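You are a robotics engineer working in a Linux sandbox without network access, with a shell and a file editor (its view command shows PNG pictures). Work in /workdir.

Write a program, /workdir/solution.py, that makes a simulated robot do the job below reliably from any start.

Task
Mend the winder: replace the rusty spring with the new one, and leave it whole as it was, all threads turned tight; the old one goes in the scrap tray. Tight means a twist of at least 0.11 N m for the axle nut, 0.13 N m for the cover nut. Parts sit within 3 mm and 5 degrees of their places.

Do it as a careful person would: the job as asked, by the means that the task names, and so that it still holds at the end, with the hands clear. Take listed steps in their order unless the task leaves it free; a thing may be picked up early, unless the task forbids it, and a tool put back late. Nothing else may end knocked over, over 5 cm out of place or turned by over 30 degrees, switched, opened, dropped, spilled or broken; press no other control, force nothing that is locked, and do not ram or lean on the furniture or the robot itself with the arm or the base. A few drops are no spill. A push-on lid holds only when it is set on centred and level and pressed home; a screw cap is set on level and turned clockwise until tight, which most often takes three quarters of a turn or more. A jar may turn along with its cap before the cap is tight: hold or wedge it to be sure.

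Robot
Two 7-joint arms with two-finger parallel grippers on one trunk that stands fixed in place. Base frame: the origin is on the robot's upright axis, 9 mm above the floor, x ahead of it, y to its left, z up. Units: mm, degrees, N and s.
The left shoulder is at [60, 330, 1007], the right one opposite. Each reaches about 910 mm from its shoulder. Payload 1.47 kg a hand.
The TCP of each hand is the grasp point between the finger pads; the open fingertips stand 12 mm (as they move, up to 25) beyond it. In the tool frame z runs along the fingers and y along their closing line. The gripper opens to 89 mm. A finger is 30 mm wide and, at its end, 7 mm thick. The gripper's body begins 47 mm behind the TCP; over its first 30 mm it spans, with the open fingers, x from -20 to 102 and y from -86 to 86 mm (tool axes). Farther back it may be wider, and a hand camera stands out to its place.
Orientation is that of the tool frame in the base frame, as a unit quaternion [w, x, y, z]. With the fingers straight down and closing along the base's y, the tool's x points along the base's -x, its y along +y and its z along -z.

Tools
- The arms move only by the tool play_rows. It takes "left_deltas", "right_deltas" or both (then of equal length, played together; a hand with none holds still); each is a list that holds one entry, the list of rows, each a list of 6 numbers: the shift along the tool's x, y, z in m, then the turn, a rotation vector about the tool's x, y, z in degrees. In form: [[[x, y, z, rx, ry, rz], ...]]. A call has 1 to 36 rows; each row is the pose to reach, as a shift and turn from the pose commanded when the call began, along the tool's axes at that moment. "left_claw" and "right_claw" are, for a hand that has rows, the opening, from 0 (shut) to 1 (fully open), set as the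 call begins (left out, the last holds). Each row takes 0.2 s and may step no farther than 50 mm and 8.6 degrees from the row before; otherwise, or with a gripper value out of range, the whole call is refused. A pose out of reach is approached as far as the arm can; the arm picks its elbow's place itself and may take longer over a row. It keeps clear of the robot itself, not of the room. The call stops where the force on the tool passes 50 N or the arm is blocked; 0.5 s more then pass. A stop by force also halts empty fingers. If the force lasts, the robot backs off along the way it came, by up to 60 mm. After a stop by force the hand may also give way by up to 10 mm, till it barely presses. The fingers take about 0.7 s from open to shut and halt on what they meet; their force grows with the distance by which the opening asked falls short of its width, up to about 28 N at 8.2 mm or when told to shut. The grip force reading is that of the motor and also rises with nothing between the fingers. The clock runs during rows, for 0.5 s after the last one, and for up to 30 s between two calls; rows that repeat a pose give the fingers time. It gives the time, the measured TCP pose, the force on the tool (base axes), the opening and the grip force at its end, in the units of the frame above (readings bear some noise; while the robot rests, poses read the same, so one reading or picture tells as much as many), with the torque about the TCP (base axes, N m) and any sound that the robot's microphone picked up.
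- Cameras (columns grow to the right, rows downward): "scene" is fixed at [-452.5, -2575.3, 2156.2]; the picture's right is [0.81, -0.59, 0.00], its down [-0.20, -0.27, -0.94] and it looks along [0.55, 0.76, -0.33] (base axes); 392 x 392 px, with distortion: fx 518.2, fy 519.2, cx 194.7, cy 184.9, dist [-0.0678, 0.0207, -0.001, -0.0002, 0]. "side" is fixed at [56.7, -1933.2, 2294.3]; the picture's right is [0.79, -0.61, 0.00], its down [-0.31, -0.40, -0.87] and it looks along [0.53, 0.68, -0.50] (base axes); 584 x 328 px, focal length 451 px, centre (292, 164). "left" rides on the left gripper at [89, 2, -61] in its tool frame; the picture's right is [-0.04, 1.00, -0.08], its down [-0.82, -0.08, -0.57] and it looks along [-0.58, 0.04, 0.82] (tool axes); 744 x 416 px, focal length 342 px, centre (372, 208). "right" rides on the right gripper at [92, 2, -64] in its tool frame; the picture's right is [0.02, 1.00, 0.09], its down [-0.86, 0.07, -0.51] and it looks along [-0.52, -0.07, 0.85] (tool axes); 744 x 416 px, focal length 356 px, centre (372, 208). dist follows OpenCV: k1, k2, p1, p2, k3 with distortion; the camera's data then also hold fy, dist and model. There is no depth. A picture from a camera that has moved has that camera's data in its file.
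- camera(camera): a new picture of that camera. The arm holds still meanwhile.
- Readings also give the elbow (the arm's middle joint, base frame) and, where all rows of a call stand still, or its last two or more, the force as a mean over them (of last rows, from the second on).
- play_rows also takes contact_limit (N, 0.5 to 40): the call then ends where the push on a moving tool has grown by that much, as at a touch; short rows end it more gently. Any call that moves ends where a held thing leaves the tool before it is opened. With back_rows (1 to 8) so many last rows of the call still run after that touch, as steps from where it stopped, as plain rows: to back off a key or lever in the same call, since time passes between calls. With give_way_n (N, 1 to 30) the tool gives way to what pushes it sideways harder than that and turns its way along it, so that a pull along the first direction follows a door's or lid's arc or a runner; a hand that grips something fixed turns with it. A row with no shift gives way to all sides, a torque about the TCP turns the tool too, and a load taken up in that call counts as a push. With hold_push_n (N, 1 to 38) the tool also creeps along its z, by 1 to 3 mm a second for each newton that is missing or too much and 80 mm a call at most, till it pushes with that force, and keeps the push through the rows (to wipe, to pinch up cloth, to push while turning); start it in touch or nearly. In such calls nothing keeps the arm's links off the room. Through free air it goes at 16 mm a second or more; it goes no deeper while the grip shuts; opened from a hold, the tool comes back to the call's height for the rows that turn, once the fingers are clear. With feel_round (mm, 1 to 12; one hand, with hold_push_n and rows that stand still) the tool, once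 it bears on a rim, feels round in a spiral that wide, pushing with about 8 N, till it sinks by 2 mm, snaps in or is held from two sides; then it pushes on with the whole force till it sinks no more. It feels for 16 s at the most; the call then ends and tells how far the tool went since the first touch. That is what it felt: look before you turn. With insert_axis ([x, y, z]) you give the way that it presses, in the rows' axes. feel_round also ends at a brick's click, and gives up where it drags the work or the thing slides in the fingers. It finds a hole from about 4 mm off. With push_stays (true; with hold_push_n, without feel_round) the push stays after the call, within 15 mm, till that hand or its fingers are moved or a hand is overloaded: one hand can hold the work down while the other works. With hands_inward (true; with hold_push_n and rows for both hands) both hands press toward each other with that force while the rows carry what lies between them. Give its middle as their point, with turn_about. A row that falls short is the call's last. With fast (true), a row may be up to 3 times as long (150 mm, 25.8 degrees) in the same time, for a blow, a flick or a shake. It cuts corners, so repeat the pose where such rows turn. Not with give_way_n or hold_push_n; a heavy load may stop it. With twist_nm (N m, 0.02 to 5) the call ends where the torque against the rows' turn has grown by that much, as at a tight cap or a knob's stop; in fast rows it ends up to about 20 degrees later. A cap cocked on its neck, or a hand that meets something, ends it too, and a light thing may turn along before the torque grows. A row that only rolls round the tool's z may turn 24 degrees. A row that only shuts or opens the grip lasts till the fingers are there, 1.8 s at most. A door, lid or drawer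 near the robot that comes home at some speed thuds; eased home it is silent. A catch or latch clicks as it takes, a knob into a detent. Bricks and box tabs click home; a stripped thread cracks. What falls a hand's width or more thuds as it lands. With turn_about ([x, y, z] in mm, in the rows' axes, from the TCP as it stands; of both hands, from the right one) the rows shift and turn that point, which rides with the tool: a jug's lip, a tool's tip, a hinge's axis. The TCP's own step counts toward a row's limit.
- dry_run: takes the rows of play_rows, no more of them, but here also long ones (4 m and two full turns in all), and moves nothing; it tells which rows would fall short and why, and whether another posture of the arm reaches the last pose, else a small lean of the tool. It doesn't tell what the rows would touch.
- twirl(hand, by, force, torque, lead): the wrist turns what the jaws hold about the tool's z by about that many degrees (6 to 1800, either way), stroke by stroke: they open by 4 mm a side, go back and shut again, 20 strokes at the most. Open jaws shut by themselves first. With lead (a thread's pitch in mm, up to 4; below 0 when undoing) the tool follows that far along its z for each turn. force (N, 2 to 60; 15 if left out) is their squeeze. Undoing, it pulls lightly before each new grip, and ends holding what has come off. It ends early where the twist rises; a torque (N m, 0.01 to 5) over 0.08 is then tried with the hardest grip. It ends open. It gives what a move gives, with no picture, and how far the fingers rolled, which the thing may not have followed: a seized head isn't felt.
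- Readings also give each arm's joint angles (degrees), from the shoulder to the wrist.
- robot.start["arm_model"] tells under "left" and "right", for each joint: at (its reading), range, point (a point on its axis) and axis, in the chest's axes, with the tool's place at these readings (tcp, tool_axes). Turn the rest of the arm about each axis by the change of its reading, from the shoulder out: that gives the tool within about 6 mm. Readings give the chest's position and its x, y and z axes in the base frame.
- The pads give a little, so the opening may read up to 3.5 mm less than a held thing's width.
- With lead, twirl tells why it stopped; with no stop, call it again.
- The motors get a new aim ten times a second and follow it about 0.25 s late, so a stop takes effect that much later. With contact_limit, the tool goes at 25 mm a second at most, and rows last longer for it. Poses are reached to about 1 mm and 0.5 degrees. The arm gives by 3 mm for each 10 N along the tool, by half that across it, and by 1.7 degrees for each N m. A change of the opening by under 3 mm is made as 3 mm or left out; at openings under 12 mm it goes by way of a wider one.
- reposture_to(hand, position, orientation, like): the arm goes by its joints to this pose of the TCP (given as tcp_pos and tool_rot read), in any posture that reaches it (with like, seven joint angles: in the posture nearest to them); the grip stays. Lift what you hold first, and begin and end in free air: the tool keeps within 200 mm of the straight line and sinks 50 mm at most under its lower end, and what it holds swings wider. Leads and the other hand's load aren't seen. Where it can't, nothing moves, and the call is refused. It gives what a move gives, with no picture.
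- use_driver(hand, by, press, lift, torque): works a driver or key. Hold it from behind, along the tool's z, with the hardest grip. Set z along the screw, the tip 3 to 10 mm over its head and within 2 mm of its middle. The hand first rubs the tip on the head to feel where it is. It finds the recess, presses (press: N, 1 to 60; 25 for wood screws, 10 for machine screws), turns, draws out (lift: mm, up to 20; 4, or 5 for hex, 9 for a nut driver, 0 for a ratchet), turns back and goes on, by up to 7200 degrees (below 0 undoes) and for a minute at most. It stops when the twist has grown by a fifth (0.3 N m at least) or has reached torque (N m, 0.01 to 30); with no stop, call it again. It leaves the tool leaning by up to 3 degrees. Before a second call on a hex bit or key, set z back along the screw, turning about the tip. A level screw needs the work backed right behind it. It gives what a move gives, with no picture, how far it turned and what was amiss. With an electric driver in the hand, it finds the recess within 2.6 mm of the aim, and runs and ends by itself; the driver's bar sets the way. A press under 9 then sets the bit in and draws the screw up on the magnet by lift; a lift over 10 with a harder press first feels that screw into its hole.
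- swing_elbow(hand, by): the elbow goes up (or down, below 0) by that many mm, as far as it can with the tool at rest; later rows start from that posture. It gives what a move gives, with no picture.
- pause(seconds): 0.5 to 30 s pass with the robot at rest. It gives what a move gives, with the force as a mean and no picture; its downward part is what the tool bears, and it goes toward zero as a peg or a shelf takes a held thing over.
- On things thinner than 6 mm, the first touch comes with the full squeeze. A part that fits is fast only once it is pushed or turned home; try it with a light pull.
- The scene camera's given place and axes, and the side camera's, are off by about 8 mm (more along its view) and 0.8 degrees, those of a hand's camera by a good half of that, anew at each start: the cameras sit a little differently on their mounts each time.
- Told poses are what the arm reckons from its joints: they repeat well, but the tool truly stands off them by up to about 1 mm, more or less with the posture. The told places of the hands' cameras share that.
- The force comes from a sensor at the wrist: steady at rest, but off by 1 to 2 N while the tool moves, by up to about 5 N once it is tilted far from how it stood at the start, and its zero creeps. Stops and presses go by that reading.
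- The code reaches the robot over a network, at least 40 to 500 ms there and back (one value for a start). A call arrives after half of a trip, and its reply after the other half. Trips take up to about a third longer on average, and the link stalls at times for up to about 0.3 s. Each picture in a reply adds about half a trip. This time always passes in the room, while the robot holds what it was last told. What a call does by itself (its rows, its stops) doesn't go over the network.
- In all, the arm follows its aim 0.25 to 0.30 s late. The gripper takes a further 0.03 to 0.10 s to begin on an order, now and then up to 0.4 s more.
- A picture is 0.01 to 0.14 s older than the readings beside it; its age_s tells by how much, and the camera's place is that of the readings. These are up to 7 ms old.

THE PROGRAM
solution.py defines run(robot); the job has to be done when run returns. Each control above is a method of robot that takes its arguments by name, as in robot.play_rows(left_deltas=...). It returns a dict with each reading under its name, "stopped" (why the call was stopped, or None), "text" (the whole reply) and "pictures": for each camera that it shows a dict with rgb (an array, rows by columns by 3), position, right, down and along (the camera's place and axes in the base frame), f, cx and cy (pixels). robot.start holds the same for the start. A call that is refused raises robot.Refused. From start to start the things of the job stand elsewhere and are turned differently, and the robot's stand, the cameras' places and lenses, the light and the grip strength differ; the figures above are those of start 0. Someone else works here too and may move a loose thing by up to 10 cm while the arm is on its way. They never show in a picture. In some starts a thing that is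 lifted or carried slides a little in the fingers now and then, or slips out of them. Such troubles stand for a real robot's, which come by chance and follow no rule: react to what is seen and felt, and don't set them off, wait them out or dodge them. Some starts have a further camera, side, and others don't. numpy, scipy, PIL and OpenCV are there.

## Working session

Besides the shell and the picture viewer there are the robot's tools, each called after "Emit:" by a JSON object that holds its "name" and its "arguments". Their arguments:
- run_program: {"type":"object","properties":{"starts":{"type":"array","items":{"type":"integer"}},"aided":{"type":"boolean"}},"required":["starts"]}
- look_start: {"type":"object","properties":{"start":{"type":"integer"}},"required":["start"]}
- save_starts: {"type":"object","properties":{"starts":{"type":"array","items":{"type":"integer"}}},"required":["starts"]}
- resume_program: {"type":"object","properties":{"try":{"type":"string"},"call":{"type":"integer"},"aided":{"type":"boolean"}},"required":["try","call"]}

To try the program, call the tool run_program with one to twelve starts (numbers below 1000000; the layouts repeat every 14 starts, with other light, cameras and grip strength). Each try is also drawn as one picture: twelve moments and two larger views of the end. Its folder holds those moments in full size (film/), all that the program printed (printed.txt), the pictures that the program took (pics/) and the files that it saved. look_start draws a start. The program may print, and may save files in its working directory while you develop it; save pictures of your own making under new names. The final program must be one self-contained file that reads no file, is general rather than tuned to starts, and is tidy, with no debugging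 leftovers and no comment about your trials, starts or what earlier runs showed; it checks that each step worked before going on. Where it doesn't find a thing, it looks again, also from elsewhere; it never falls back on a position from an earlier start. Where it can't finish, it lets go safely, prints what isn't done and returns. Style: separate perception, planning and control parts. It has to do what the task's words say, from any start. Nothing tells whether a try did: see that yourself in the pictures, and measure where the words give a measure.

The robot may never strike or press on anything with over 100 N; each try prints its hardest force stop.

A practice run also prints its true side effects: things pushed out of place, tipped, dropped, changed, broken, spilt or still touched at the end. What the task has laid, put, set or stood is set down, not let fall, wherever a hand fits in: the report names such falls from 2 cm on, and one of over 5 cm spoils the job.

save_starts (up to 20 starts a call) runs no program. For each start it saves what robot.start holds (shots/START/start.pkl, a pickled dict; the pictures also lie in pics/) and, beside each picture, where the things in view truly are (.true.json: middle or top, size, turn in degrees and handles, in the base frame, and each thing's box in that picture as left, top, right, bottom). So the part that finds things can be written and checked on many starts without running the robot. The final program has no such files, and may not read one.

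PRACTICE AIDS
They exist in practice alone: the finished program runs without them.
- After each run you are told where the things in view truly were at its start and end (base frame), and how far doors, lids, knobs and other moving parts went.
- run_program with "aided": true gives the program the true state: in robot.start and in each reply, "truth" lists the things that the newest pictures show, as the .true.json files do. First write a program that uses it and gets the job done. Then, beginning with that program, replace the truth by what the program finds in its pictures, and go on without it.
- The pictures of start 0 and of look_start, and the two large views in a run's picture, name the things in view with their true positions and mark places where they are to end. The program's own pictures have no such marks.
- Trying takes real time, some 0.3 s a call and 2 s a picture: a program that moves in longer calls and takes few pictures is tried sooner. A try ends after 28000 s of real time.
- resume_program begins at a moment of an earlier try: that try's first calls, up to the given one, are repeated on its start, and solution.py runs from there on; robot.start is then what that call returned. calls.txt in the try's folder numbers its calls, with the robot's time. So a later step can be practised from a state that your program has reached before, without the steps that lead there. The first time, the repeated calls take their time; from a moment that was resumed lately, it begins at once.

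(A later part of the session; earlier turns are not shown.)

```bash
cd /workdir && ls && ls runs && wc -l src/*.py dev/*.py && cat src/a_base.py src/b_shapes.py src/c_view.py
```

```text
dev
pics
runs
shots
solution.py
src
start0
view
002_start0
003_start0
004_start0
005_start0
006_start0
007_start0
007_start1
007_start9
008_start0
008_start13
008_start3
008_start9
010_start3
011_start0
011_start13
011_start3
011_start8
012_start0
012_start13
012_start3
012_start8
   91 src/a_base.py
  114 src/b_shapes.py
  142 src/c_view.py
  217 src/d_find.py
  160 src/e_plan.py
  128 src/f_arm.py
  531 src/g_job.py
   31 dev/core0.py
   14 dev/e1.py
   20 dev/e2.py
   16 dev/e3.py
   22 dev/e4.py
   64 dev/e5.py
   75 dev/e6.py
   13 dev/ed.py
   73 dev/harness.py
   22 dev/kin.py
   62 dev/learn_finger.py
   93 dev/lib.py
   41 dev/off.py
   14 dev/show.py
   10 dev/sv.py
   14 dev/t_kin.py
   10 dev/t_kin2.py
   13 dev/truths.py
 1990 total
"""Mend the winder: swap its rusty spring for the new one and scrap the old one.

The arm nearer to the winder takes it apart and builds it up again; the other arm
fetches and delivers what lies beyond the first one's reach. Units: mm, degrees, N, N m.
"""
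import copy
import itertools
import math
from dataclasses import dataclass

import cv2
import numpy as np
from scipy.spatial.transform import Rotation

# ======================================================================================
# Geometry
# ======================================================================================

UP = np.array([0.0, 0.0, 1.0])


def rotation(vector):
    """The matrix of a rotation vector in degrees."""
    return cv2.Rodrigues(np.radians(np.asarray(vector, float)))[0]


def rotation_vector(matrix):
    return Rotation.from_matrix(matrix).as_rotvec(degrees=True)


def heading(vector):
    return math.degrees(math.atan2(vector[1], vector[0]))


def wrapped(angle, period=360.0):
    return (angle + period / 2) % period - period / 2


def apart(a, b):
    """The level distance between points."""
    return np.linalg.norm(np.asarray(a)[..., :2] - np.asarray(b)[..., :2], axis=-1)


class Pose:
    """A frame, given by its origin p and its axes R."""

    def __init__(self, p=(0, 0, 0), R=None):
        self.p = np.array(p, float)
        self.R = np.eye(3) if R is None else R

    @staticmethod
    def level(p, yaw):
        return Pose(p, rotation(UP * yaw))

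    def __matmul__(self, other):
        """Takes a pose or points out of this frame."""
        if isinstance(other, Pose):
            return Pose(self @ other.p, self.R @ other.R)
        return np.asarray(other, float) @ self.R.T + self.p

    def inverse(self):
        return Pose(-self.p @ self.R, self.R.T)

    def shifted(self, by):
        return Pose(self.p + by, self.R)

    def raised(self, by):
        return self.shifted(UP * by)

    def at_height(self, z):
        return self.raised(z - self.p[2])

    def nudged(self, by):
        """Shifted by by[:3] and turned about its origin by by[3:]."""
        return Pose(self.p + by[:3], rotation(by[3:]) @ self.R)

    def swung(self, angle, about):
        """Turned about the vertical through a point."""
        turn = rotation(UP * angle)
        return Pose(about + turn @ (self.p - about), turn @ self.R)

    @property
    def yaw(self):
        return heading(self.R[:, 0])

    @property
    def lean(self):
        """The angle between the frame's z and the vertical."""
        return math.degrees(math.acos(min(1.0, abs(self.R[2, 2]))))


# ======================================================================================
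# Shapes of the things
# ======================================================================================
# An outline lists points on a thing's edges, one to a row: place (3), tangent (3),
# outward direction (3), shade (1 where the thing is lighter than what lies beyond the
# edge, -1 darker, 0 either) and foot (1 where the edge shows only from its own side).


def outline_rows(points, tangents, outward, shade, foot):
    ones = np.ones((len(points), 1))
    return np.hstack([points, tangents * ones, outward * ones, shade * ones, foot * ones])


def line(a, b, outward, shade=0, spacing=4.0):
    a, b = np.array(a, float), np.array(b, float)
    length = np.linalg.norm(b - a)
    points = np.linspace(a, b, max(4, round(length / spacing)))
    return outline_rows(points, (b - a) / length, np.array(outward, float), shade, 0)


def ring(radius, z, shade=0, foot=0, centre=(0, 0)):
    angles = np.linspace(0, 2 * math.pi, round(14 + 2 * radius), endpoint=False)
    outward = np.stack([np.cos(angles), np.sin(angles), 0 * angles], axis=1)
    return outline_rows(outward * radius + [*centre, z], np.cross(UP, outward), outward, shade, foot)


def rectangle(a, b, z, shade=0, x=0.0, corner=3.0):
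    return np.vstack([edge for s in (1, -1) for edge in (
        line((x + s * a, corner - b, z), (x + s * a, b - corner, z), (s, 0, 0), shade),
        line((x + corner - a, s * b, z), (x + a - corner, s * b, z), (0, s, 0), shade))])


def drum(radius, foot, top, bore):
    return np.vstack([ring(radius, top), ring(radius, foot, foot=1), ring(bore, top, -1)])


def fingertip(gap):
    """How far the fingertips stand beyond the TCP at this opening."""
    return math.sqrt(55.0 ** 2 - (gap / 2 - 8.9) ** 2) - 29.55


def finger_outline(gap):
    """The edges of the fingers as the hand's camera sees them, in the tool frame."""
    tip, edges = fingertip(gap) - 0.6, []
    for s in (1, -1):
        pad, back = s * gap / 2, s * (gap / 2 + 6.72)
        edges += [
            line((-14.3, pad, tip - 34), (-14.3, pad, tip - 4), (-1, 0, 0), -1, 2),
            line((-12, pad, tip - 0.5), (12, pad, tip - 0.5), (0, 0, 1), -1, 2),
            line((16.2, pad + 2 * s, tip - 1.75), (16.2, back - 1.2 * s, tip - 1.75), (0, 0, 1), -1, 0.6),
            line((16.2, back, tip - 16), (16.2, back, tip - 4.5), (0, s, 0), -1, 1.5)]
    return np.vstack(edges)


@dataclass(frozen=True)
class Thread:
    pitch: float
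    turns: float
    torque: float  # what it is tightened to, well over what the task asks

    @property
    def length(self):
        return self.pitch * self.turns


@dataclass(frozen=True, eq=False)
class Kind:
    """A kind of part. Its frame lies in its foot, on the axis by which it is gripped."""
    name: str
    outline: np.ndarray
    height: float
    width: float  # where the fingers take it
    tips: float  # the height of the fingertips in that grip
    entry: float  # the height over its seat at which its pin goes in
    face: tuple = None  # inner radius, outer radius and height of the face that marks it
    tint: tuple = None  # the least and the most tint of that face
    thread: Thread = None

    @property
    def radius(self):
        return apart(self.outline, (0, 0)).max()

    def solid(self, pose, margin=1.5):
        """Points that span the part, with a margin."""
        rim = self.outline[:, :3] + margin * self.outline[:, 6:9]
        return pose @ np.vstack([rim + UP * margin, rim * [1, 1, 0] - UP * margin])


# The winder's frame lies on the board under the axle, with x along the housing.
MIDDLE = 22.0
STUDS = ((-40.0, -41.0), (84.0, 41.0))
WINDER_HEIGHT = 59.0
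HOUSING_RIM = np.vstack([rectangle(74.6, 53.7, 16, 1, MIDDLE, 5), rectangle(72.0, 51.1, 16, -1, MIDDLE, 5)])
COVER_TOP = np.vstack([rectangle(75, 54, 23, 1, MIDDLE), ring(21, 41.5), ring(21, 23, foot=1)])

COVER = Kind("cover", np.vstack([COVER_TOP] + [ring(3.15, 23, -1, centre=stud) for stud in STUDS]),
             height=43, width=42, tips=26, entry=11)
COVER_NUT = Kind("cover nut", drum(9.65, 3.5, 12, 2.65), height=12, width=19.5, tips=2, entry=8,
                 face=(2.65, 9.65, 12), tint=((-0.6, 0.0, -3.0), (0.1, 0.9, -0.6)), thread=Thread(0.8, 5.4, 0.2))
AXLE_NUT = Kind("axle nut", drum(11.5, 3, 11, 3.05), height=11, width=23, tips=2, entry=8,
                face=(3.05, 11.5, 11), tint=((-0.4, 0.15, -1.2), (-0.04, 0.9, 1.0)), thread=Thread(1.0, 6.0, 0.19))
REEL = Kind("reel", np.vstack([drum(15.2, 15, 26, 4.3), ring(44, 15), ring(46, 0, foot=1)]),
            height=26, width=30, tips=17, entry=34,
            face=(15.2, 44, 15), tint=((-0.3, 0.08, -1.3), (0.0, 0.5, 0.1)))
NEW_SPRING = Kind("new spring", drum(25.6, 0, 11.8, 4.25), height=12, width=51, tips=2, entry=46,
                  face=(4.25, 25.6, 11.8), tint=((-0.4, 0.2, -0.9), (-0.1, 0.9, 0.5)))
RUSTY_SPRING = Kind("rusty spring", NEW_SPRING.outline, height=12, width=51, tips=2, entry=46,
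                    face=NEW_SPRING.face, tint=((-0.06, -0.5, -1.8), (0.55, 0.35, -0.3)))

TRAY_RIM = np.vstack([rectangle(47, 47, 24, corner=12), rectangle(44.8, 44.8, 24, -1, corner=12)])
TRAY_FLOOR = 4.0
BOARD_THICKNESS = 15.0


# ======================================================================================
# Perception
# ======================================================================================


def camera_pose(picture):
    axes = np.array([picture["right"], picture["down"], picture["along"]], float).T
    return Pose(picture["position"], Rotation.from_matrix(axes).as_matrix())


class View:
    """A picture of a hand's camera, with the tool's pose and opening at that moment."""

    def __init__(self, picture, tool, gap, mount):
        self.image = cv2.GaussianBlur(np.sqrt(picture["rgb"].astype(np.float32) * 255), (0, 0), 0.6)
        self.focal = float(picture["f"])
        self.centre = np.array([picture["cx"], picture["cy"]]) - 0.5
        self.told, self.tool, self.gap = camera_pose(picture), tool, gap
        self.camera = self.told @ Pose().nudged(mount)
        self.clear = np.zeros(self.image.shape[:2], np.uint8)
        self.clear[3:-3, 3:-3] = 1

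    def remounted(self, mount):
        """This view, had the camera sat off its told place by so much."""
        other = copy.copy(self)
        other.camera = self.told @ Pose().nudged(mount)
        return other

    def without(self, *solids):
        """This view with convex solids, each given by its corners, masked out."""
        other = copy.copy(self)
        other.clear = self.clear.copy()
        for corners in solids:
            pixels = np.clip(self.project(corners), -5000, 5000).astype(np.int32)
            cv2.fillConvexPoly(other.clear, cv2.convexHull(pixels), 0)
        return other

    def without_fingers(self, margin=0.8):
        tip, pad = fingertip(self.gap), self.gap / 2 - margin
        boxes = [(16.2 + margin, pad + 8 + 2 * margin, tip - 45, tip + margin), (19, pad + 32, tip - 75, tip - 36)]
        return self.without(*[
            self.tool @ list(itertools.product((-x, x), (s * pad, s * y), (z0, z1)))
            for x, y, z0, z1 in boxes for s in (1, -1)])

    def project(self, points):
        local = (points - self.camera.p) @ self.camera.R
        return local[..., :2] / np.maximum(local[..., 2:], 1.0) * self.focal + self.centre

    def on_level(self, pixel, z):
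        """Where the ray of a pixel meets the height z."""
        ray = self.camera.R @ [*((pixel - self.centre) / self.focal), 1.0]
        return self.camera.p + ray * (z - self.camera.p[2]) / ray[2]

    def shows(self, pixels):
        height, width = self.clear.shape
        index = np.clip(np.round(pixels), 0, [width - 1, height - 1]).astype(int)
        return self.clear[index[..., 1], index[..., 0]] > 0

    def colours(self, pixels):
        """The picture at a grid of pixels."""
        return cv2.remap(self.image, pixels.astype(np.float32), None, cv2.INTER_LINEAR,
                         borderMode=cv2.BORDER_REPLICATE)


class EdgeMatch:
    """The edges of a picture that lie within reach (pixels) of a placed outline."""

    def __init__(self, view, outline, pose, reach):
        points, outward = pose @ outline[:, :3], outline[:, 6:9] @ pose.R.T
        sight = view.camera.p - points
        facing = (outline[:, 10] == 0) | ((sight * outward).sum(1) > 0.2 * np.linalg.norm(sight, axis=1))
        pixels = view.project(points)
        along = view.project(points + 0.2 * outline[:, 3:6] @ pose.R.T) - pixels
        along /= np.linalg.norm(along, axis=1, keepdims=True) + 1e-9
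        across = along[:, ::-1] * [1, -1]
        across *= np.sign(((view.project(points + 0.2 * outward) - pixels) * across).sum(1))[:, None]

        steps = np.arange(-reach - 1, reach + 1.25, 0.5)
        scan = pixels[:, None] + steps[None, :, None] * across[:, None]
        profile = sum(view.colours(scan + k * along[:, None]) for k in (-1, 0, 1)) / 3
        drop = profile[:, :-2] - profile[:, 2:]
        strength = np.linalg.norm(drop, axis=2)
        before, middle, after = strength[:, :-2], strength[:, 1:-1], strength[:, 2:]
        steps = steps[2:-2]
        peaks = (middle >= before) & (middle > after) & (middle > 4) & (drop[:, 1:-1, 2] * outline[:, 9:10] >= 0)
        merit = peaks * np.tanh(middle / 25) * np.exp(-0.7 * (steps / reach) ** 2)
        best = np.arange(len(points)), merit.argmax(1)
        bend = np.minimum(before[best] - 2 * middle[best] + after[best], -1e-6)
        offsets = steps[best[1]] + 0.25 * np.clip((before[best] - after[best]) / bend, -1, 1)

        self.expected = facing
        self.visible = facing & view.shows(pixels)
        self.found = self.visible & peaks[best]
        self.edges, self.across = pixels + offsets[:, None] * across, across

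    def misfit(self, view, outline, pose):
        """The distances in pixels from the placed outline to the edges found."""
        return ((view.project(pose @ outline[:, :3]) - self.edges) * self.across).sum(1)[self.found]


def fit_edges(scene, spread, reaches):
    """Finds the x for which the (view, outline, pose) of scene(x) lie on edges.

    spread is how far from zero each figure of x is likely to be. Returns x, the share
    of the visible outline that lies on edges, and the share of it that is visible.
    """
    spread = np.asarray(spread, float)
    free = np.flatnonzero(spread)
    x = np.zeros(len(spread))

    def misfit(at):
        return np.concatenate([match.misfit(*sight) for match, sight in zip(matches, scene(at))])

    for reach in reaches:
        matches = [EdgeMatch(*sight, reach) for sight in scene(x)]
        errors, noise = misfit(x), max(0.4, reach / 5)
        slopes = np.stack([(misfit(x + 0.01 * unit) - errors) / 0.01 for unit in np.eye(len(x))[free]], axis=1)
        step = np.zeros(len(free))
        for widen in (3, 2, 1, 1):
            weights = 1 / ((widen * noise) ** 2 + (errors + slopes @ step) ** 2)
            step = -np.linalg.solve(slopes.T * weights @ slopes + np.diag(spread[free] ** -2),
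                                    slopes.T @ (weights * errors) + x[free] / spread[free] ** 2)
        x[free] += step
    visible = sum(match.visible.sum() for match in matches)
    expected = sum(match.expected.sum() for match in matches)
    return x, (abs(misfit(x)) < 0.9).sum() / max(visible, 1), visible / expected


@dataclass
class Sighting:
    pose: Pose
    support: float  # share of the visible outline that lies on edges
    visible: float  # share of the outline that is visible


def fit_pose(views, outline, guess, spread, reaches=(6, 4, 2.5, 2)):
    """The pose near a guess at which an outline matches the views."""
    x, support, visible = fit_edges(lambda by: [(view, outline, guess.nudged(by)) for view in views],
                                    spread, reaches)
    return Sighting(guess.nudged(x), support, visible)
```

```bash
cd /workdir && cat src/d_find.py src/e_plan.py
```

```text
MOUNT_SPREAD = (3, 3, 5, 0.3, 0.3, 0.3)


def mount_from_fingers(view):
    """How far the camera sits off its told place, by the look of the open fingers."""
    outline = finger_outline(view.gap)
    for start in sorted(itertools.product((0, -5, 5), (0, -5, 5), (0, -8, 8)), key=np.linalg.norm):
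        start = np.array([*start, 0, 0, 0], float)
        x, support, visible = fit_edges(lambda by: [(view.remounted(start + by), outline, view.tool)],
                                        MOUNT_SPREAD, (20, 12, 8, 5, 3, 2))
        if support > 0.85 and visible > 0.5:
            return start + x
    return None


def mount_from_cover(views, mount, cover):
    """Refines the camera's place and the cover's together, over views from several sides."""
    masked = [view.without_fingers() for view in views]

    def scene(by):
        fingers = [(view.remounted(mount + by[:6]), finger_outline(view.gap), view.tool) for view in views]
        return fingers + [(view.remounted(mount + by[:6]), COVER_TOP, cover.nudged(by[6:])) for view in masked]

    x, support, _ = fit_edges(scene, (1, 1, 1, 0.3, 0.3, 0.3, 3, 3, 3, 0, 0, 2), (5, 3, 2, 2))
    return mount + x[:6], Sighting(cover.nudged(x[6:]), support, 1.0)


def tints(colours):
    """Redness, blueness and lightness, as logarithms."""
    red, green, blue = np.moveaxis(2 * np.log(np.maximum(colours, 20)), -1, 0)
    return np.stack([red - green, blue - green, green], axis=-1)


def board_tint(view):
    """The tint of the wooden board in this view: that of its most orange large part."""
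    seen = tints(view.image[::4, ::4]).reshape(-1, 3)
    warm = seen[(seen[:, 0] > 0) & (seen[:, 0] < 0.5) & (seen[:, 1] < -0.1) & (seen[:, 2] > 9.6)]
    if len(warm) < 100:
        return np.median(seen, axis=0)
    depth = warm[:, 0] - warm[:, 1]
    return np.median(warm[depth > np.percentile(depth, 90) - 0.2], axis=0)


class TopView:
    """A view redrawn as from straight above, true to scale at the height of its centre.

    Its tints are taken against the board's, which undoes the camera's colour cast.
    """

    def __init__(self, view, centre, span, cell):
        steps = np.arange(-round(span / cell), round(span / cell) + 1) * cell
        x, y = np.meshgrid(steps, steps)
        self.points = np.stack([x, y, 0 * x], axis=-1) + centre
        self.cell = cell
        pixels = view.project(self.points)
        self.seen = view.shows(pixels)
        self.colours = view.colours(pixels)
        self.tints = tints(self.colours) - board_tint(view)

    def boxes(self, mask, least_area):
        """The middle, length, width and heading of the box round each patch of a mask."""
        mask = cv2.morphologyEx((mask & self.seen).astype(np.uint8), cv2.MORPH_OPEN, np.ones((3, 3), np.uint8))
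        for contour in cv2.findContours(mask, cv2.RETR_EXTERNAL, cv2.CHAIN_APPROX_SIMPLE)[0]:
            if cv2.contourArea(contour) * self.cell ** 2 > least_area:
                (x, y), (a, b), angle = cv2.minAreaRect(contour)
                middle = self.points[0, 0] + np.array([x, y, 0]) * self.cell
                yield middle, max(a, b) * self.cell, min(a, b) * self.cell, angle + (0 if a > b else 90)


def best_of(sightings, support, visible):
    good = [one for one in sightings if one.support > support and one.visible > visible]
    return max(good, key=lambda one: one.support).pose if good else None


def spot_cover(view):
    """The pose of the cover, wherever it lies in the view; its size gives its height."""
    depth = 250.0
    top = TopView(view, view.on_level(view.centre, view.camera.p[2] - depth), 420, 1.5)
    red, blue, light = np.moveaxis(top.tints, -1, 0)
    sightings = []
    for least_light in (0.15, 0.0):
        for middle, length, width, yaw in top.boxes((red > -0.32) & (blue > 0.11) & (light > least_light), 2500):
            if 1.15 < length / width < 1.65:
                middle = view.camera.p + (middle - view.camera.p) * 258 / (length + width)
                for turn in (0, 180):
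                    guess = Pose.level(middle, yaw + turn) @ Pose((-MIDDLE, 0, -23))
                    sightings.append(fit_pose([view], COVER_TOP, guess, (8, 8, 15, 0, 0, 4), (14, 9, 6, 4, 2.5, 2)))
    return best_of(sightings, 0.7, 0.7)


def spot_tray(view, level):
    """The pose of the red tray, which stands on the board, at the height level, or beside it."""
    sightings = []
    for z in (level, level - BOARD_THICKNESS):
        top = TopView(view, view.on_level(view.centre, z + 24), 380, 1.5)
        for middle, length, width, yaw in top.boxes(top.tints[..., 0] > 0.4, 2500):
            if width > 75 and length < 135:
                for shift in itertools.product((0, -5, 5), (0, -5, 5), (-24,)):
                    guess = Pose.level(middle + shift, yaw)
                    sightings.append(fit_pose([view], TRAY_RIM, guess, (5, 5, 0.2, 0, 0, 5), (7, 4, 2.5, 1.5, 1.5)))
    return best_of(sightings, 0.6, 0.55)


def spot_round(view, kind, near, span, others=()):
    """The pose of a round part that stands at about the height of near and within span of it."""
    inner, outer, height = kind.face
    cell = 0.6 if span < 80 else 1.0
    top = TopView(view, near + UP * height, span + outer + 2, cell)
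    dx, dy = (cv2.Sobel(top.colours, cv2.CV_32F, *order) / (8 * cell) for order in ((1, 0), (0, 1)))
    xx, yy, xy = (dx * dx).sum(2), (dy * dy).sum(2), (dx * dy).sum(2)
    weight = top.seen / (xx + yy + 30)

    steps = np.arange(-round(outer / cell) - 2, round(outer / cell) + 3) * cell
    x, y = np.meshgrid(steps, steps)
    radius, angle = np.hypot(x, y), np.arctan2(y, x)
    rims = sum(np.exp(-((radius - edge) / 0.7) ** 2) / math.sqrt(edge) for edge in (inner, outer))
    rims /= rims.sum()
    roundness = (cv2.filter2D((xx - yy) * weight, -1, rims * np.cos(2 * angle))
                 + cv2.filter2D(2 * xy * weight, -1, rims * np.sin(2 * angle)))
    face = (radius > inner + 1) & (radius < outer - 1)
    share = cv2.filter2D(top.seen.astype(np.float32), -1, face / face.sum())
    tint = cv2.filter2D(top.tints * top.seen[..., None], -1, face / face.sum()) / (share[..., None] + 1e-3)
    roundness *= ((tint > kind.tint[0]) & (tint < kind.tint[1])).all(2) & (apart(top.points, near) <= span)
    for other in others:
        roundness *= apart(top.points, other) > outer

    sightings = []
    spread = (2, 2, 0 if kind.thread else 4, 0, 0, 0)  # a nut is too small for its size to tell its height
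    while len(sightings) < 5 and roundness.max() > 0.2:
        peak = top.points[np.unravel_index(roundness.argmax(), roundness.shape)]
        roundness *= apart(top.points, peak) > 2.5
        sightings.append(fit_pose([view], kind.outline, Pose(peak - UP * height), spread, (4, 3, 2, 2)))
    return best_of(sightings, 0.65, 0.6)


def spot(view, kind, near, span, others=()):
    """The pose of a part within span of a point, or None."""
    view = view.without_fingers()
    if kind is not COVER:
        return spot_round(view, kind, near, span, others)
    pose = spot_cover(view)
    return pose if pose is not None and apart(pose.p, near) <= span else None


def measure(view, kind, guess, span):
    """The exact pose of a part whose height is known and whose place is nearly, or None."""
    view = view.without_fingers()
    if kind is COVER:
        return best_of([fit_pose([view], COVER_TOP, guess, (3, 3, 1, 0, 0, 2), (9, 6, 4, 2.5, 2))], 0.6, 0.4)
    pose = spot_round(view, kind, guess.p, span)
    if pose is None:
        return None
    face = UP * kind.face[2]
    start = Pose(view.on_level(view.project(pose.p + face), guess.p[2] + face[2]) - face)
    return fit_pose([view], kind.outline, start, (1, 1, 0, 0, 0, 0), (3, 2, 2)).pose


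def triangulate(kind, *sights):
    """The foot of a round part that was spotted, at whatever height, in several views."""
    face, matrix, vector = UP * kind.face[2], 0, 0
    for view, pose in sights:
        ray = pose.p + face - view.camera.p
        across = np.eye(3) - np.outer(ray, ray) / (ray @ ray)
        matrix, vector = matrix + across, vector + across @ view.camera.p
    return np.linalg.solve(matrix, vector) - face


def measure_rise(view, kind, seat):
    """How high over its seat a part stands on its pin, or None. The view has to be a slanting one."""
    view = view.without_fingers()
    pose = best_of([fit_pose([view], kind.outline, seat.raised(z), (0.15, 0.15, 3, 0, 0, 0), (3, 2, 2))
                    for z in (0, 3, 6, 10)], 0.5, 0.5)
    return None if pose is None else pose.p[2] - seat.p[2]


def measure_held(view, kind, expected):
    """The pose of the part between the fingers, where it may have slid or tipped, or None."""
    view = view.without_fingers()
    spread = (1.5, 1.5, 1.5, 2, 2, 2 if kind is COVER else 0)
    sighting = fit_pose([view], kind.outline, expected, spread, (5, 3, 2, 2))
    if sighting.support > 0.9:
        return sighting.pose
    sightings = [sighting]
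    ahead = np.cross(UP, view.tool.R[:, 1])
    for slide, sink, tip in itertools.product((0, -3, 3), (0, 3, 6, -3), (0, -9, 9)):
        guess = expected.nudged(np.r_[ahead * slide - UP * sink, view.tool.R[:, 1] * tip])
        sightings.append(fit_pose([view], kind.outline, guess, np.multiply(spread, 2), (7, 5, 3, 2, 2)))
    return best_of(sightings, 0.6, 0.3)


def measure_winder(view, winder, closed):
    """The winder's pose by its cover or by the rim of its open housing, or None."""
    view = view.without_fingers()
    lift = 16 if closed else 0
    sighting = fit_pose([view], COVER_TOP if closed else HOUSING_RIM, winder.raised(lift), (2, 2, 0.3, 0, 0, 1.5))
    pose = best_of([sighting], 0.6, 0.15)
    return None if pose is None else pose.raised(-lift)


class BoardMap:
    """Where the board round the winder was bare when it was last seen."""
    CELL, SPAN = 3.0, 420

    def __init__(self, view, centre):
        self.centre = centre
        self.points = TopView(view, centre, self.SPAN, self.CELL).points
        self.bare = np.zeros(self.points.shape[:2], bool)
        self.update(view)

    def update(self, view):
        top = TopView(view.without_fingers(3), self.centre, self.SPAN, self.CELL)
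        red, blue, light = np.moveaxis(top.tints, -1, 0)
        wood = ((abs(red) < 0.1) & (abs(blue) < 0.13) & (light > -0.45)).astype(np.uint8)
        steep = top.seen & (apart(self.points, view.camera.p) < 1.2 * (view.camera.p[2] - self.centre[2]))
        self.bare[steep] = cv2.medianBlur(wood, 3)[steep] > 0


# ======================================================================================
# Planning
# ======================================================================================

TILTS = (0, 15, 20, 25, 30, 35, 40, 45)
FINGER_ROOM = 4.5  # between an open finger and the part
STROKE_ROOM = 7.5  # how far the fingers open to go back round a nut


def tool_axes(yaw, tilt):
    """Fingers down with the camera toward yaw, their tips leaning that way by tilt."""
    return rotation(UP * yaw) @ rotation((0, -tilt, 0)) @ np.diag([1.0, -1.0, -1.0])


def grasp(kind, foot, yaw, tilt):
    """The tool's pose for gripping an upright part; a tilted finger holds it by its low corner."""
    sin, cos = math.sin(math.radians(tilt)), math.cos(math.radians(tilt))
    behind = min(15 * cos, 3 * cos / max(sin, 1e-6))
    corner = Pose.level(foot, yaw) @ (-behind, 0, kind.tips - sin)
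    axes = tool_axes(yaw, tilt)
    return Pose(corner - axes @ (-15, 0, fingertip(kind.width)), axes)


class Reach:
    """Where an arm can put its tool."""
    ARM, HAND, WRIST_OFFSET = 640.0, 246.8, 76.0

    def __init__(self, shoulder):
        self.shoulder = shoulder

    def bearing(self, point):
        return heading(point - self.shoulder)

    def spare(self, tool):
        """How much of the arm's length is left at this pose; below 0 it is out of reach."""
        x, y, z = (tool @ (0, 0, -self.HAND) - self.shoulder) @ tool.R
        return self.ARM - math.hypot(z, math.hypot(x, y) - self.WRIST_OFFSET)

    def has(self, tool, lift=0.0):
        return self.spare(tool) > 0 and self.spare(tool.raised(lift)) > 0

    def least_tilt(self, kind, foot, yaw, lift=60.0):
        """The least tilt at which a part can be gripped there and lifted, or None."""
        return next((tilt for tilt in TILTS if self.has(grasp(kind, foot, yaw, tilt), lift)), None)

    def station(self, distance, yaw, tilt):
        """A pose just under the shoulder's height; yaw counts toward the robot's middle."""
        yaw = -math.copysign(1, self.shoulder[1]) * yaw
        return Pose(Pose.level(self.shoulder, yaw) @ (distance, 0, -30), tool_axes(yaw, tilt))

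    def rest(self):
        return self.station(560, 0, 0)

    def lookouts(self):
        return [self.station(distance, yaw, 22) for distance in (620, 540, 700) for yaw in (18, 40, -5)]

    def viewpoint(self, lens, target, distance, aside=0.0, least_tilt=20):
        """A pose from which the camera, mounted at lens, looks down on the target."""
        for tilt in range(least_tilt, 61, 5):
            axes = tool_axes(self.bearing(target) + aside, tilt)
            tool = Pose(target - axes @ (lens @ (0, -0.08 * distance, distance)), axes)
            if self.has(tool):
                return tool
        return None


@dataclass
class Stroke:
    """How a nut is turned: with this tilt, between these two yaws of the tool."""
    tilt: float
    low: float
    high: float

    @property
    def middle(self):
        return (self.low + self.high) / 2

    @property
    def angle(self):
        return self.high - self.low


def plan_stroke(reach, kind, foot):
    """The most upright grip that leaves room for a useful stroke, or None."""
    if reach.has(grasp(kind, foot, 0, 0), 30):
        return Stroke(0, -150, 150)
    bearing = reach.bearing(foot)
    for wanted, tilt in itertools.product((55, 40, 25), TILTS[1:]):
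        for half in range(70, wanted - 1, -5):
            if all(reach.has(grasp(kind, foot, bearing + yaw, tilt), 20) for yaw in (-half, 0, half)):
                return Stroke(tilt, bearing - half, bearing + half)
    return None


def finger_clearance(board, kind, foot, yaw):
    """The room between the open fingers round a part and whatever else is on the board."""
    distances = apart(board.points, foot)
    things = board.points[~board.bare & (distances > kind.radius + 6) & (distances < kind.radius + 45)]
    if kind.tips > 10 or len(things) == 0:
        return 30.0
    x, y, _ = abs(Pose.level(foot, yaw).inverse() @ things).T
    return np.maximum(x - 17, y - (kind.width / 2 + FINGER_ROOM + 8)).min()


def plan_grips(reach, board, kind, foot, liked_yaw, least_tilt=0):
    """The ways to grip a loose part, as (cost, yaw, tilt), the best first."""
    grips = []
    for turn in range(-90, 91, 10):
        yaw = liked_yaw + turn
        tilt = reach.least_tilt(kind, foot, yaw)
        if tilt is not None and abs(yaw) <= 90 and reach.has(grasp(kind, foot, yaw, max(tilt, least_tilt)), 60):
            tilt = max(tilt, least_tilt)
            crowding = max(0.0, 8 - finger_clearance(board, kind, foot, yaw))
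            grips.append((tilt + abs(turn) / 10 + crowding ** 2, yaw, tilt))
    return sorted(grips)


def footprint(kind, yaw):
    """The cells of the board's map that a part and the fingers round it need."""
    steps = np.arange(-42, 43) * BoardMap.CELL
    x, y = np.meshgrid(steps, steps)
    if kind is COVER:
        along, across, _ = np.moveaxis(np.stack([x, y, 0 * x], axis=-1) @ rotation(UP * yaw), -1, 0)
        return ((abs(along - MIDDLE) < 75 + 12) & (abs(across) < 54 + 12)).astype(np.uint8)
    return (np.hypot(x, y) < max(kind.radius + 12, kind.width / 2 + 24)).astype(np.uint8)


def plan_spot(board, reach, kind, later, yaw, toward):
    """A free spot for a part, in upright reach and near a point, or None.

    Room is left for the larger ones among the kinds that are to be laid down later.
    """
    free = board.bare.astype(np.uint8)
    reachable = apart(board.points, reach.shoulder) < reach.ARM + reach.WRIST_OFFSET - 14
    larger = sorted((other for other in later if other.radius > kind.radius + 5), key=lambda other: -other.radius)
    for each in larger + [kind]:
        needed = footprint(each, yaw)
        fits = (cv2.erode(free, needed, borderValue=0) > 0) & reachable
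        if not fits.any():
            continue
        distances = apart(board.points, toward if each is kind else board.centre)
        cell = np.unravel_index(np.where(fits, distances, np.inf).argmin(), fits.shape)
        if each is kind:
            return board.points[cell].copy()
        taken = np.zeros_like(free)
        taken[cell] = 1
        free[cv2.dilate(taken, needed[::-1, ::-1]) > 0] = 0
    return None


def carrying(tool, held, foot, yaw):
    """The tool's pose, at about this yaw, that stands the held part upright on foot.

    held is the part's pose while the tool is at tool.
    """
    upright = rotation(np.degrees(np.cross(held.R[:, 2], UP)))
    turn = rotation(UP * (yaw - tool.yaw)) @ upright
    return Pose(foot + turn @ (tool.p - held.p), turn @ tool.R)
```

```bash
cd /workdir && cat src/f_arm.py dev/harness.py dev/build.sh
```

```text
# ======================================================================================
# Control
# ======================================================================================

OPEN = 89.0
WORK_POSTURE = (0.0, 15.0, 0.0, 95.0, 0.0, 68.0, 0.0)


class Mishap(Exception):
    """A step didn't work, and may be tried again."""


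class Failure(Exception):
    """The job can't go on."""


class Arm:
    """One arm with its gripper and camera."""

    def __init__(self, robot, hand):
        self.robot, self.hand = robot, hand
        start = robot.start
        self.reach = Reach(np.add(start["chest position"], start["arm_model"][hand]["point"][1]))
        self.read(start)
        self.aim = self.pose
        self.lens = self.pose.inverse() @ camera_pose(start["pictures"][hand])
        self.mount = mount_from_fingers(View(start["pictures"][hand], self.pose, self.gap, np.zeros(6)))
        self.part = None  # the part in the hand,
        self.hold = None  # and its pose in the tool frame

    def read(self, reply):
        w, x, y, z = reply[f"{self.hand}_tool_rot"]
        self.pose = Pose(reply[f"{self.hand}_tcp_pos"], Rotation.from_quat([x, y, z, w]).as_matrix())
        self.gap = reply[f"{self.hand}_finger_gap"]
        self.force = np.array(reply.get(f"{self.hand}_mean force", reply[f"{self.hand}_wrist_force"]), float)
        self.torque = np.array(reply[f"{self.hand}_torque"], float)

    def look(self):
        picture = self.robot.camera(camera=self.hand)["pictures"][self.hand]
        mount = np.zeros(6) if self.mount is None else self.mount
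        return View(picture, camera_pose(picture) @ self.lens.inverse(), self.gap, mount)

    def unfold(self):
        """Goes to rest in the posture that puts the camera on the far side of the hand."""
        goal = self.reach.rest()
        x, y, z, w = Rotation.from_matrix(goal.R).as_quat().tolist()
        self.read(self.robot.reposture_to(hand=self.hand, position=goal.p.tolist(), orientation=[w, x, y, z],
                                          like=list(WORK_POSTURE)))
        self.aim = self.pose

    def play(self, path, gap=None, **options):
        """Plays a list of poses; tells whether the call was stopped."""
        steps = [self.aim.inverse() @ pose for pose in path]
        options[f"{self.hand}_deltas"] = [[np.r_[step.p / 1000, rotation_vector(step.R)].tolist() for step in steps]]
        if gap is not None:
            options[f"{self.hand}_claw"] = min(1.0, gap / OPEN)
        reply = self.robot.play_rows(**options)
        self.read(reply)
        self.aim = self.pose if reply["stopped"] or "hold_push_n" in options else path[-1]
        return bool(reply["stopped"])

    def move(self, *goals, gap=None):
        """Goes through free air from goal to goal, easing into and out of each leg."""
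        path, start = [], self.aim
        for goal in goals:
            change = np.r_[goal.p - start.p, rotation_vector(goal.R @ start.R.T)]
            length = np.linalg.norm(change[:3])
            count = math.ceil(max(1, length / 30, math.sqrt(length / 4), np.linalg.norm(change[3:]) / 10))
            path += [start.nudged(change * (1 - math.cos(math.pi * k / count)) / 2) for k in range(1, count + 1)]
            start = goal
        for first in range(0, len(path), 36):
            if self.play(path[first:first + 36], gap, fast=True):
                raise Mishap("a move was stopped")

    def travel(self, goal, clear, gap=None):
        """Goes up, across with the TCP at least at the height clear, and down to the goal."""
        corners = [pose.at_height(clear) for pose in (self.aim, goal) if pose.p[2] < clear - 1]
        self.move(*corners, goal, gap=gap)

    def trim(self, goal):
        """Goes to a near goal, and takes out what the readings show to be left."""
        for _ in range(3):
            self.aim = self.pose
            if (np.linalg.norm(goal.p - self.pose.p) < 0.45
                    and np.linalg.norm(rotation_vector(goal.R @ self.pose.R.T)) < 0.25):
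                break
            self.move(goal, goal)

    def grip(self, gap):
        self.play([self.aim] * 3, gap)

    def slide(self, z, limit=3.0, gentle=0.0):
        """Goes straight up or down to z, the last gentle mm slowly; tells whether it met something."""
        heights = [self.aim.p[2]]
        while abs(z - heights[-1]) > 0.01:
            left = abs(z - heights[-1])
            step = min(left, 1.2) if left < gentle + 1.2 else min(5.0, left - gentle)
            heights.append(heights[-1] + math.copysign(step, z - heights[-1]))
        path = [self.aim.at_height(height) for height in heights[1:]]
        return any(self.play(path[first:first + 36], contact_limit=limit) for first in range(0, len(path), 36))

    def feel_for_hole(self):
        """Presses down and feels round till the held part sinks."""
        self.play([self.aim] * 4, hold_push_n=5, feel_round=4, insert_axis=(-UP @ self.aim.R).tolist())

    def swing(self, axis, angle, rise=0.0, gap=None, pace=25.0, **options):
        """Turns about the vertical through a point, after setting the fingers if a gap is given."""
        count = max(1, math.ceil(abs(angle) / pace))
        shares = np.arange(0 if gap is not None else 1, count + 1) / count
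        path = [self.aim.swung(angle * share, axis).raised(rise * share) for share in shares]
        return self.play(path, gap, fast=pace > 8.5, **options)

    def relieve(self, free_force):
        """Gives way sideways till the gripped thing no longer pushes on the hand."""
        for _ in range(4):
            push = (self.force - free_force) * (1, 1, 0)
            if np.linalg.norm(push) < 1.2:
                break
            self.play([self.aim.shifted(np.clip(0.18 * push, -1.5, 1.5))] * 3)

    def twist(self, axis):
        """The torque on the tool about the vertical through a point."""
        return self.torque[2] + np.cross(self.pose.p - axis, self.force)[2] / 1000

    def holds(self, kind):
        return abs(self.gap - kind.width) < 3.5




# ---------------- dev harness (not part of the final program) ----------------
import pickle as _pk, sys as _sys, traceback as _tb, time as _time
_log=open('log.txt','w'); _S=dict(n=0,pic=0,t=0,truth=None,job=None)
np.set_printoptions(precision=1,suppress=True,linewidth=220)
_print=print
def _L(*a): _print(*a,file=_log,flush=True)
def print(*a): _print('[t%.0f c%d]'%(_S['t'],_S['n']),*a); _L('!!',*a)
def _who():
    f=_sys._getframe(2); names=[]
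    while f:
        if f.f_code.co_name not in ('run','mend','attempt','play','<genexpr>','<listcomp>','_run','w','travel','_look','call'): names.append(f.f_code.co_name)
        if f.f_code.co_name=='run': break
        f=f.f_back
    return '<'.join(names[:3])
class _Robot:
    def __init__(s,r): s.r=r; s.start=r.start; s.Refused=r.Refused
    def __getattr__(s,name):
        def call(**k):
            _S['n']+=1
            try: r=getattr(s.r,name)(**k)
            except Exception as e: _L(_S['n'],name,'EXC',e); raise
            if name=='camera': _S['truth']=r.get('truth'); _S['picture']=r['pictures'][k['camera']]; return r
            h=k.get('hand') or ('left' if 'left_deltas' in k else 'right'); _S['t']=r['t']
            w,x,y,z=r[h+'_tool_rot']; P=Pose(r[h+'_tcp_pos'],Rotation.from_quat([x,y,z,w]).as_matrix())
            ex=' | '.join(l for l in r['text'].split('\n') if l and not l.startswith(('right_','chest','left_','t:','stopped in','left joints','right joints','head pan','stops so far')))
            _L(_S['n'],'t%.0f'%r['t'],h[0].upper(),_who(),P.p,'y%.1f l%.1f'%(P.yaw,P.lean),'g%.1f'%r[h+'_finger_gap'],'F',np.array(r.get(h+'_mean force',r[h+'_wrist_force'])),'Tz%.2f'%r[h+'_torque'][2],
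               'J',[round(v) for v in r[h+'_joint angles']],('STOP '+r['stopped'].replace('stopped in row','').replace('(left hand)','').replace('(right hand)','')[:50]) if r['stopped'] else '',ex[:230])
            return r
        return call
_NAMES={'reel':'strap reel','cover':'winder cover'}
def _true(name,near):
    best=None
    for t in _S['truth'] or []:
        if t['name']==_NAMES.get(name,name):
            T=Pose.level([*t['centre'][:2],t['centre'][2]-t['size'][2]/2 if t['tilt']==0 else t['foot_top_z'][0]],t['yaw'])
            if name in('cover','winder housing'): T=T@Pose((-22,0,0))
            if best is None or apart(T.p,near)<apart(best[0].p,near): best=(T,t['tilt'])
    return best
def _err(tag,name,pose,near=None):
    t=_true(name,pose.p if pose is not None else near if near is not None else (0,0))
    _L('   =',tag,name,None if pose is None else '%s y%.1f l%.1f'%(pose.p,pose.yaw,pose.lean),'' if t is None else ('true %s y%.0f tilt %s'%(t[0].p,t[0].yaw,t[1])+('' if pose is None else ' ERR %s'%(pose.p-t[0].p))))
_look0=Arm.look
def _look(s):
    v=_look0(s); _S['pic']+=1; p=dict(_S['picture']); p['jpg']=cv2.imencode('.jpg',p.pop('rgb'),[cv2.IMWRITE_JPEG_QUALITY,97,cv2.IMWRITE_JPEG_SAMPLING_FACTOR,cv2.IMWRITE_JPEG_SAMPLING_FACTOR_444])[1]
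    j=_S['job']; who=_who()
    _pk.dump(dict(pic=p,tool=(v.tool.p,v.tool.R),gap=v.gap,mount=s.mount,truth=_S['truth'],who=who,step=_S.get('step'),hand=s.hand,call=_S['n'],part=s.part and s.part.kind.name,hold=s.hold and (s.hold.p,s.hold.R),winder=j.winder and (j.winder.p,j.winder.R)),open('v%03d.pkl'%_S['pic'],'wb'))
    hs=[t for t in _S['truth'] or [] if t['name']=='winder housing']
    _L(_S['n'],'PIC v%03d'%_S['pic'],who,*[('housing',t['centre'],t['yaw'],t['tilt']) for t in hs]); return v
Arm.look=_look
def _wrap(name,rep):
    f=globals()[name]
    def w(*a,**k):
        r=f(*a,**k); rep(r,*a); return r
    globals()[name]=w
_wrap('spot',lambda r,v,k,near,span,*a:_err('spot%d z%.0f'%(span,near[2]),k.name,r,near))
_wrap('measure',lambda r,v,k,g,*a:_err('measure',k.name,r,g.p))
_wrap('measure_held',lambda r,v,k,e:(_err('held',k.name,r,e.p),_err('  expected',k.name,e)))
_wrap('measure_winder',lambda r,*a:_err('winder','winder housing',r))
_wrap('spot_tray',lambda r,*a:_err('tray','scrap tray',r))
_wrap('mount_from_fingers',lambda r,*a:_L('   mount',None if r is None else r.round(2).tolist()))
_wrap('mount_from_cover',lambda r,*a:(_L('   mount',r[0].round(2).tolist(),'support %.2f'%r[1].support),_err('calib','cover',r[1].pose)))
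_wrap('measure_rise',lambda r,v,k,seat:_err('rise %s'%(r and round(r,1)),k.name,seat.raised(r or 0)))
_wrap('plan_spot',lambda r,*a:_L('   spot',a[2].name,r))
_att0=Job.attempt
def _att(s,name,*a):
    _S['job']=s; _S['step']=name; _L('##',name,'call',_S['n'],'t',_S['t'],'cpu %.0f'%_time.process_time()); return _att0(s,name,*a)
Job.attempt=_att
_run=run
def run(robot):
    try: _run(_Robot(robot))
    except Exception: _L(_tb.format_exc()); _print(_tb.format_exc()[-600:])
cd /workdir
if [ "$1" = final ]; then cat src/*.py > solution.py; else cat src/*.py dev/harness.py $1 > solution.py; fi
python -c "import ast;ast.parse(open('solution.py').read())"; wc -l solution.py
```

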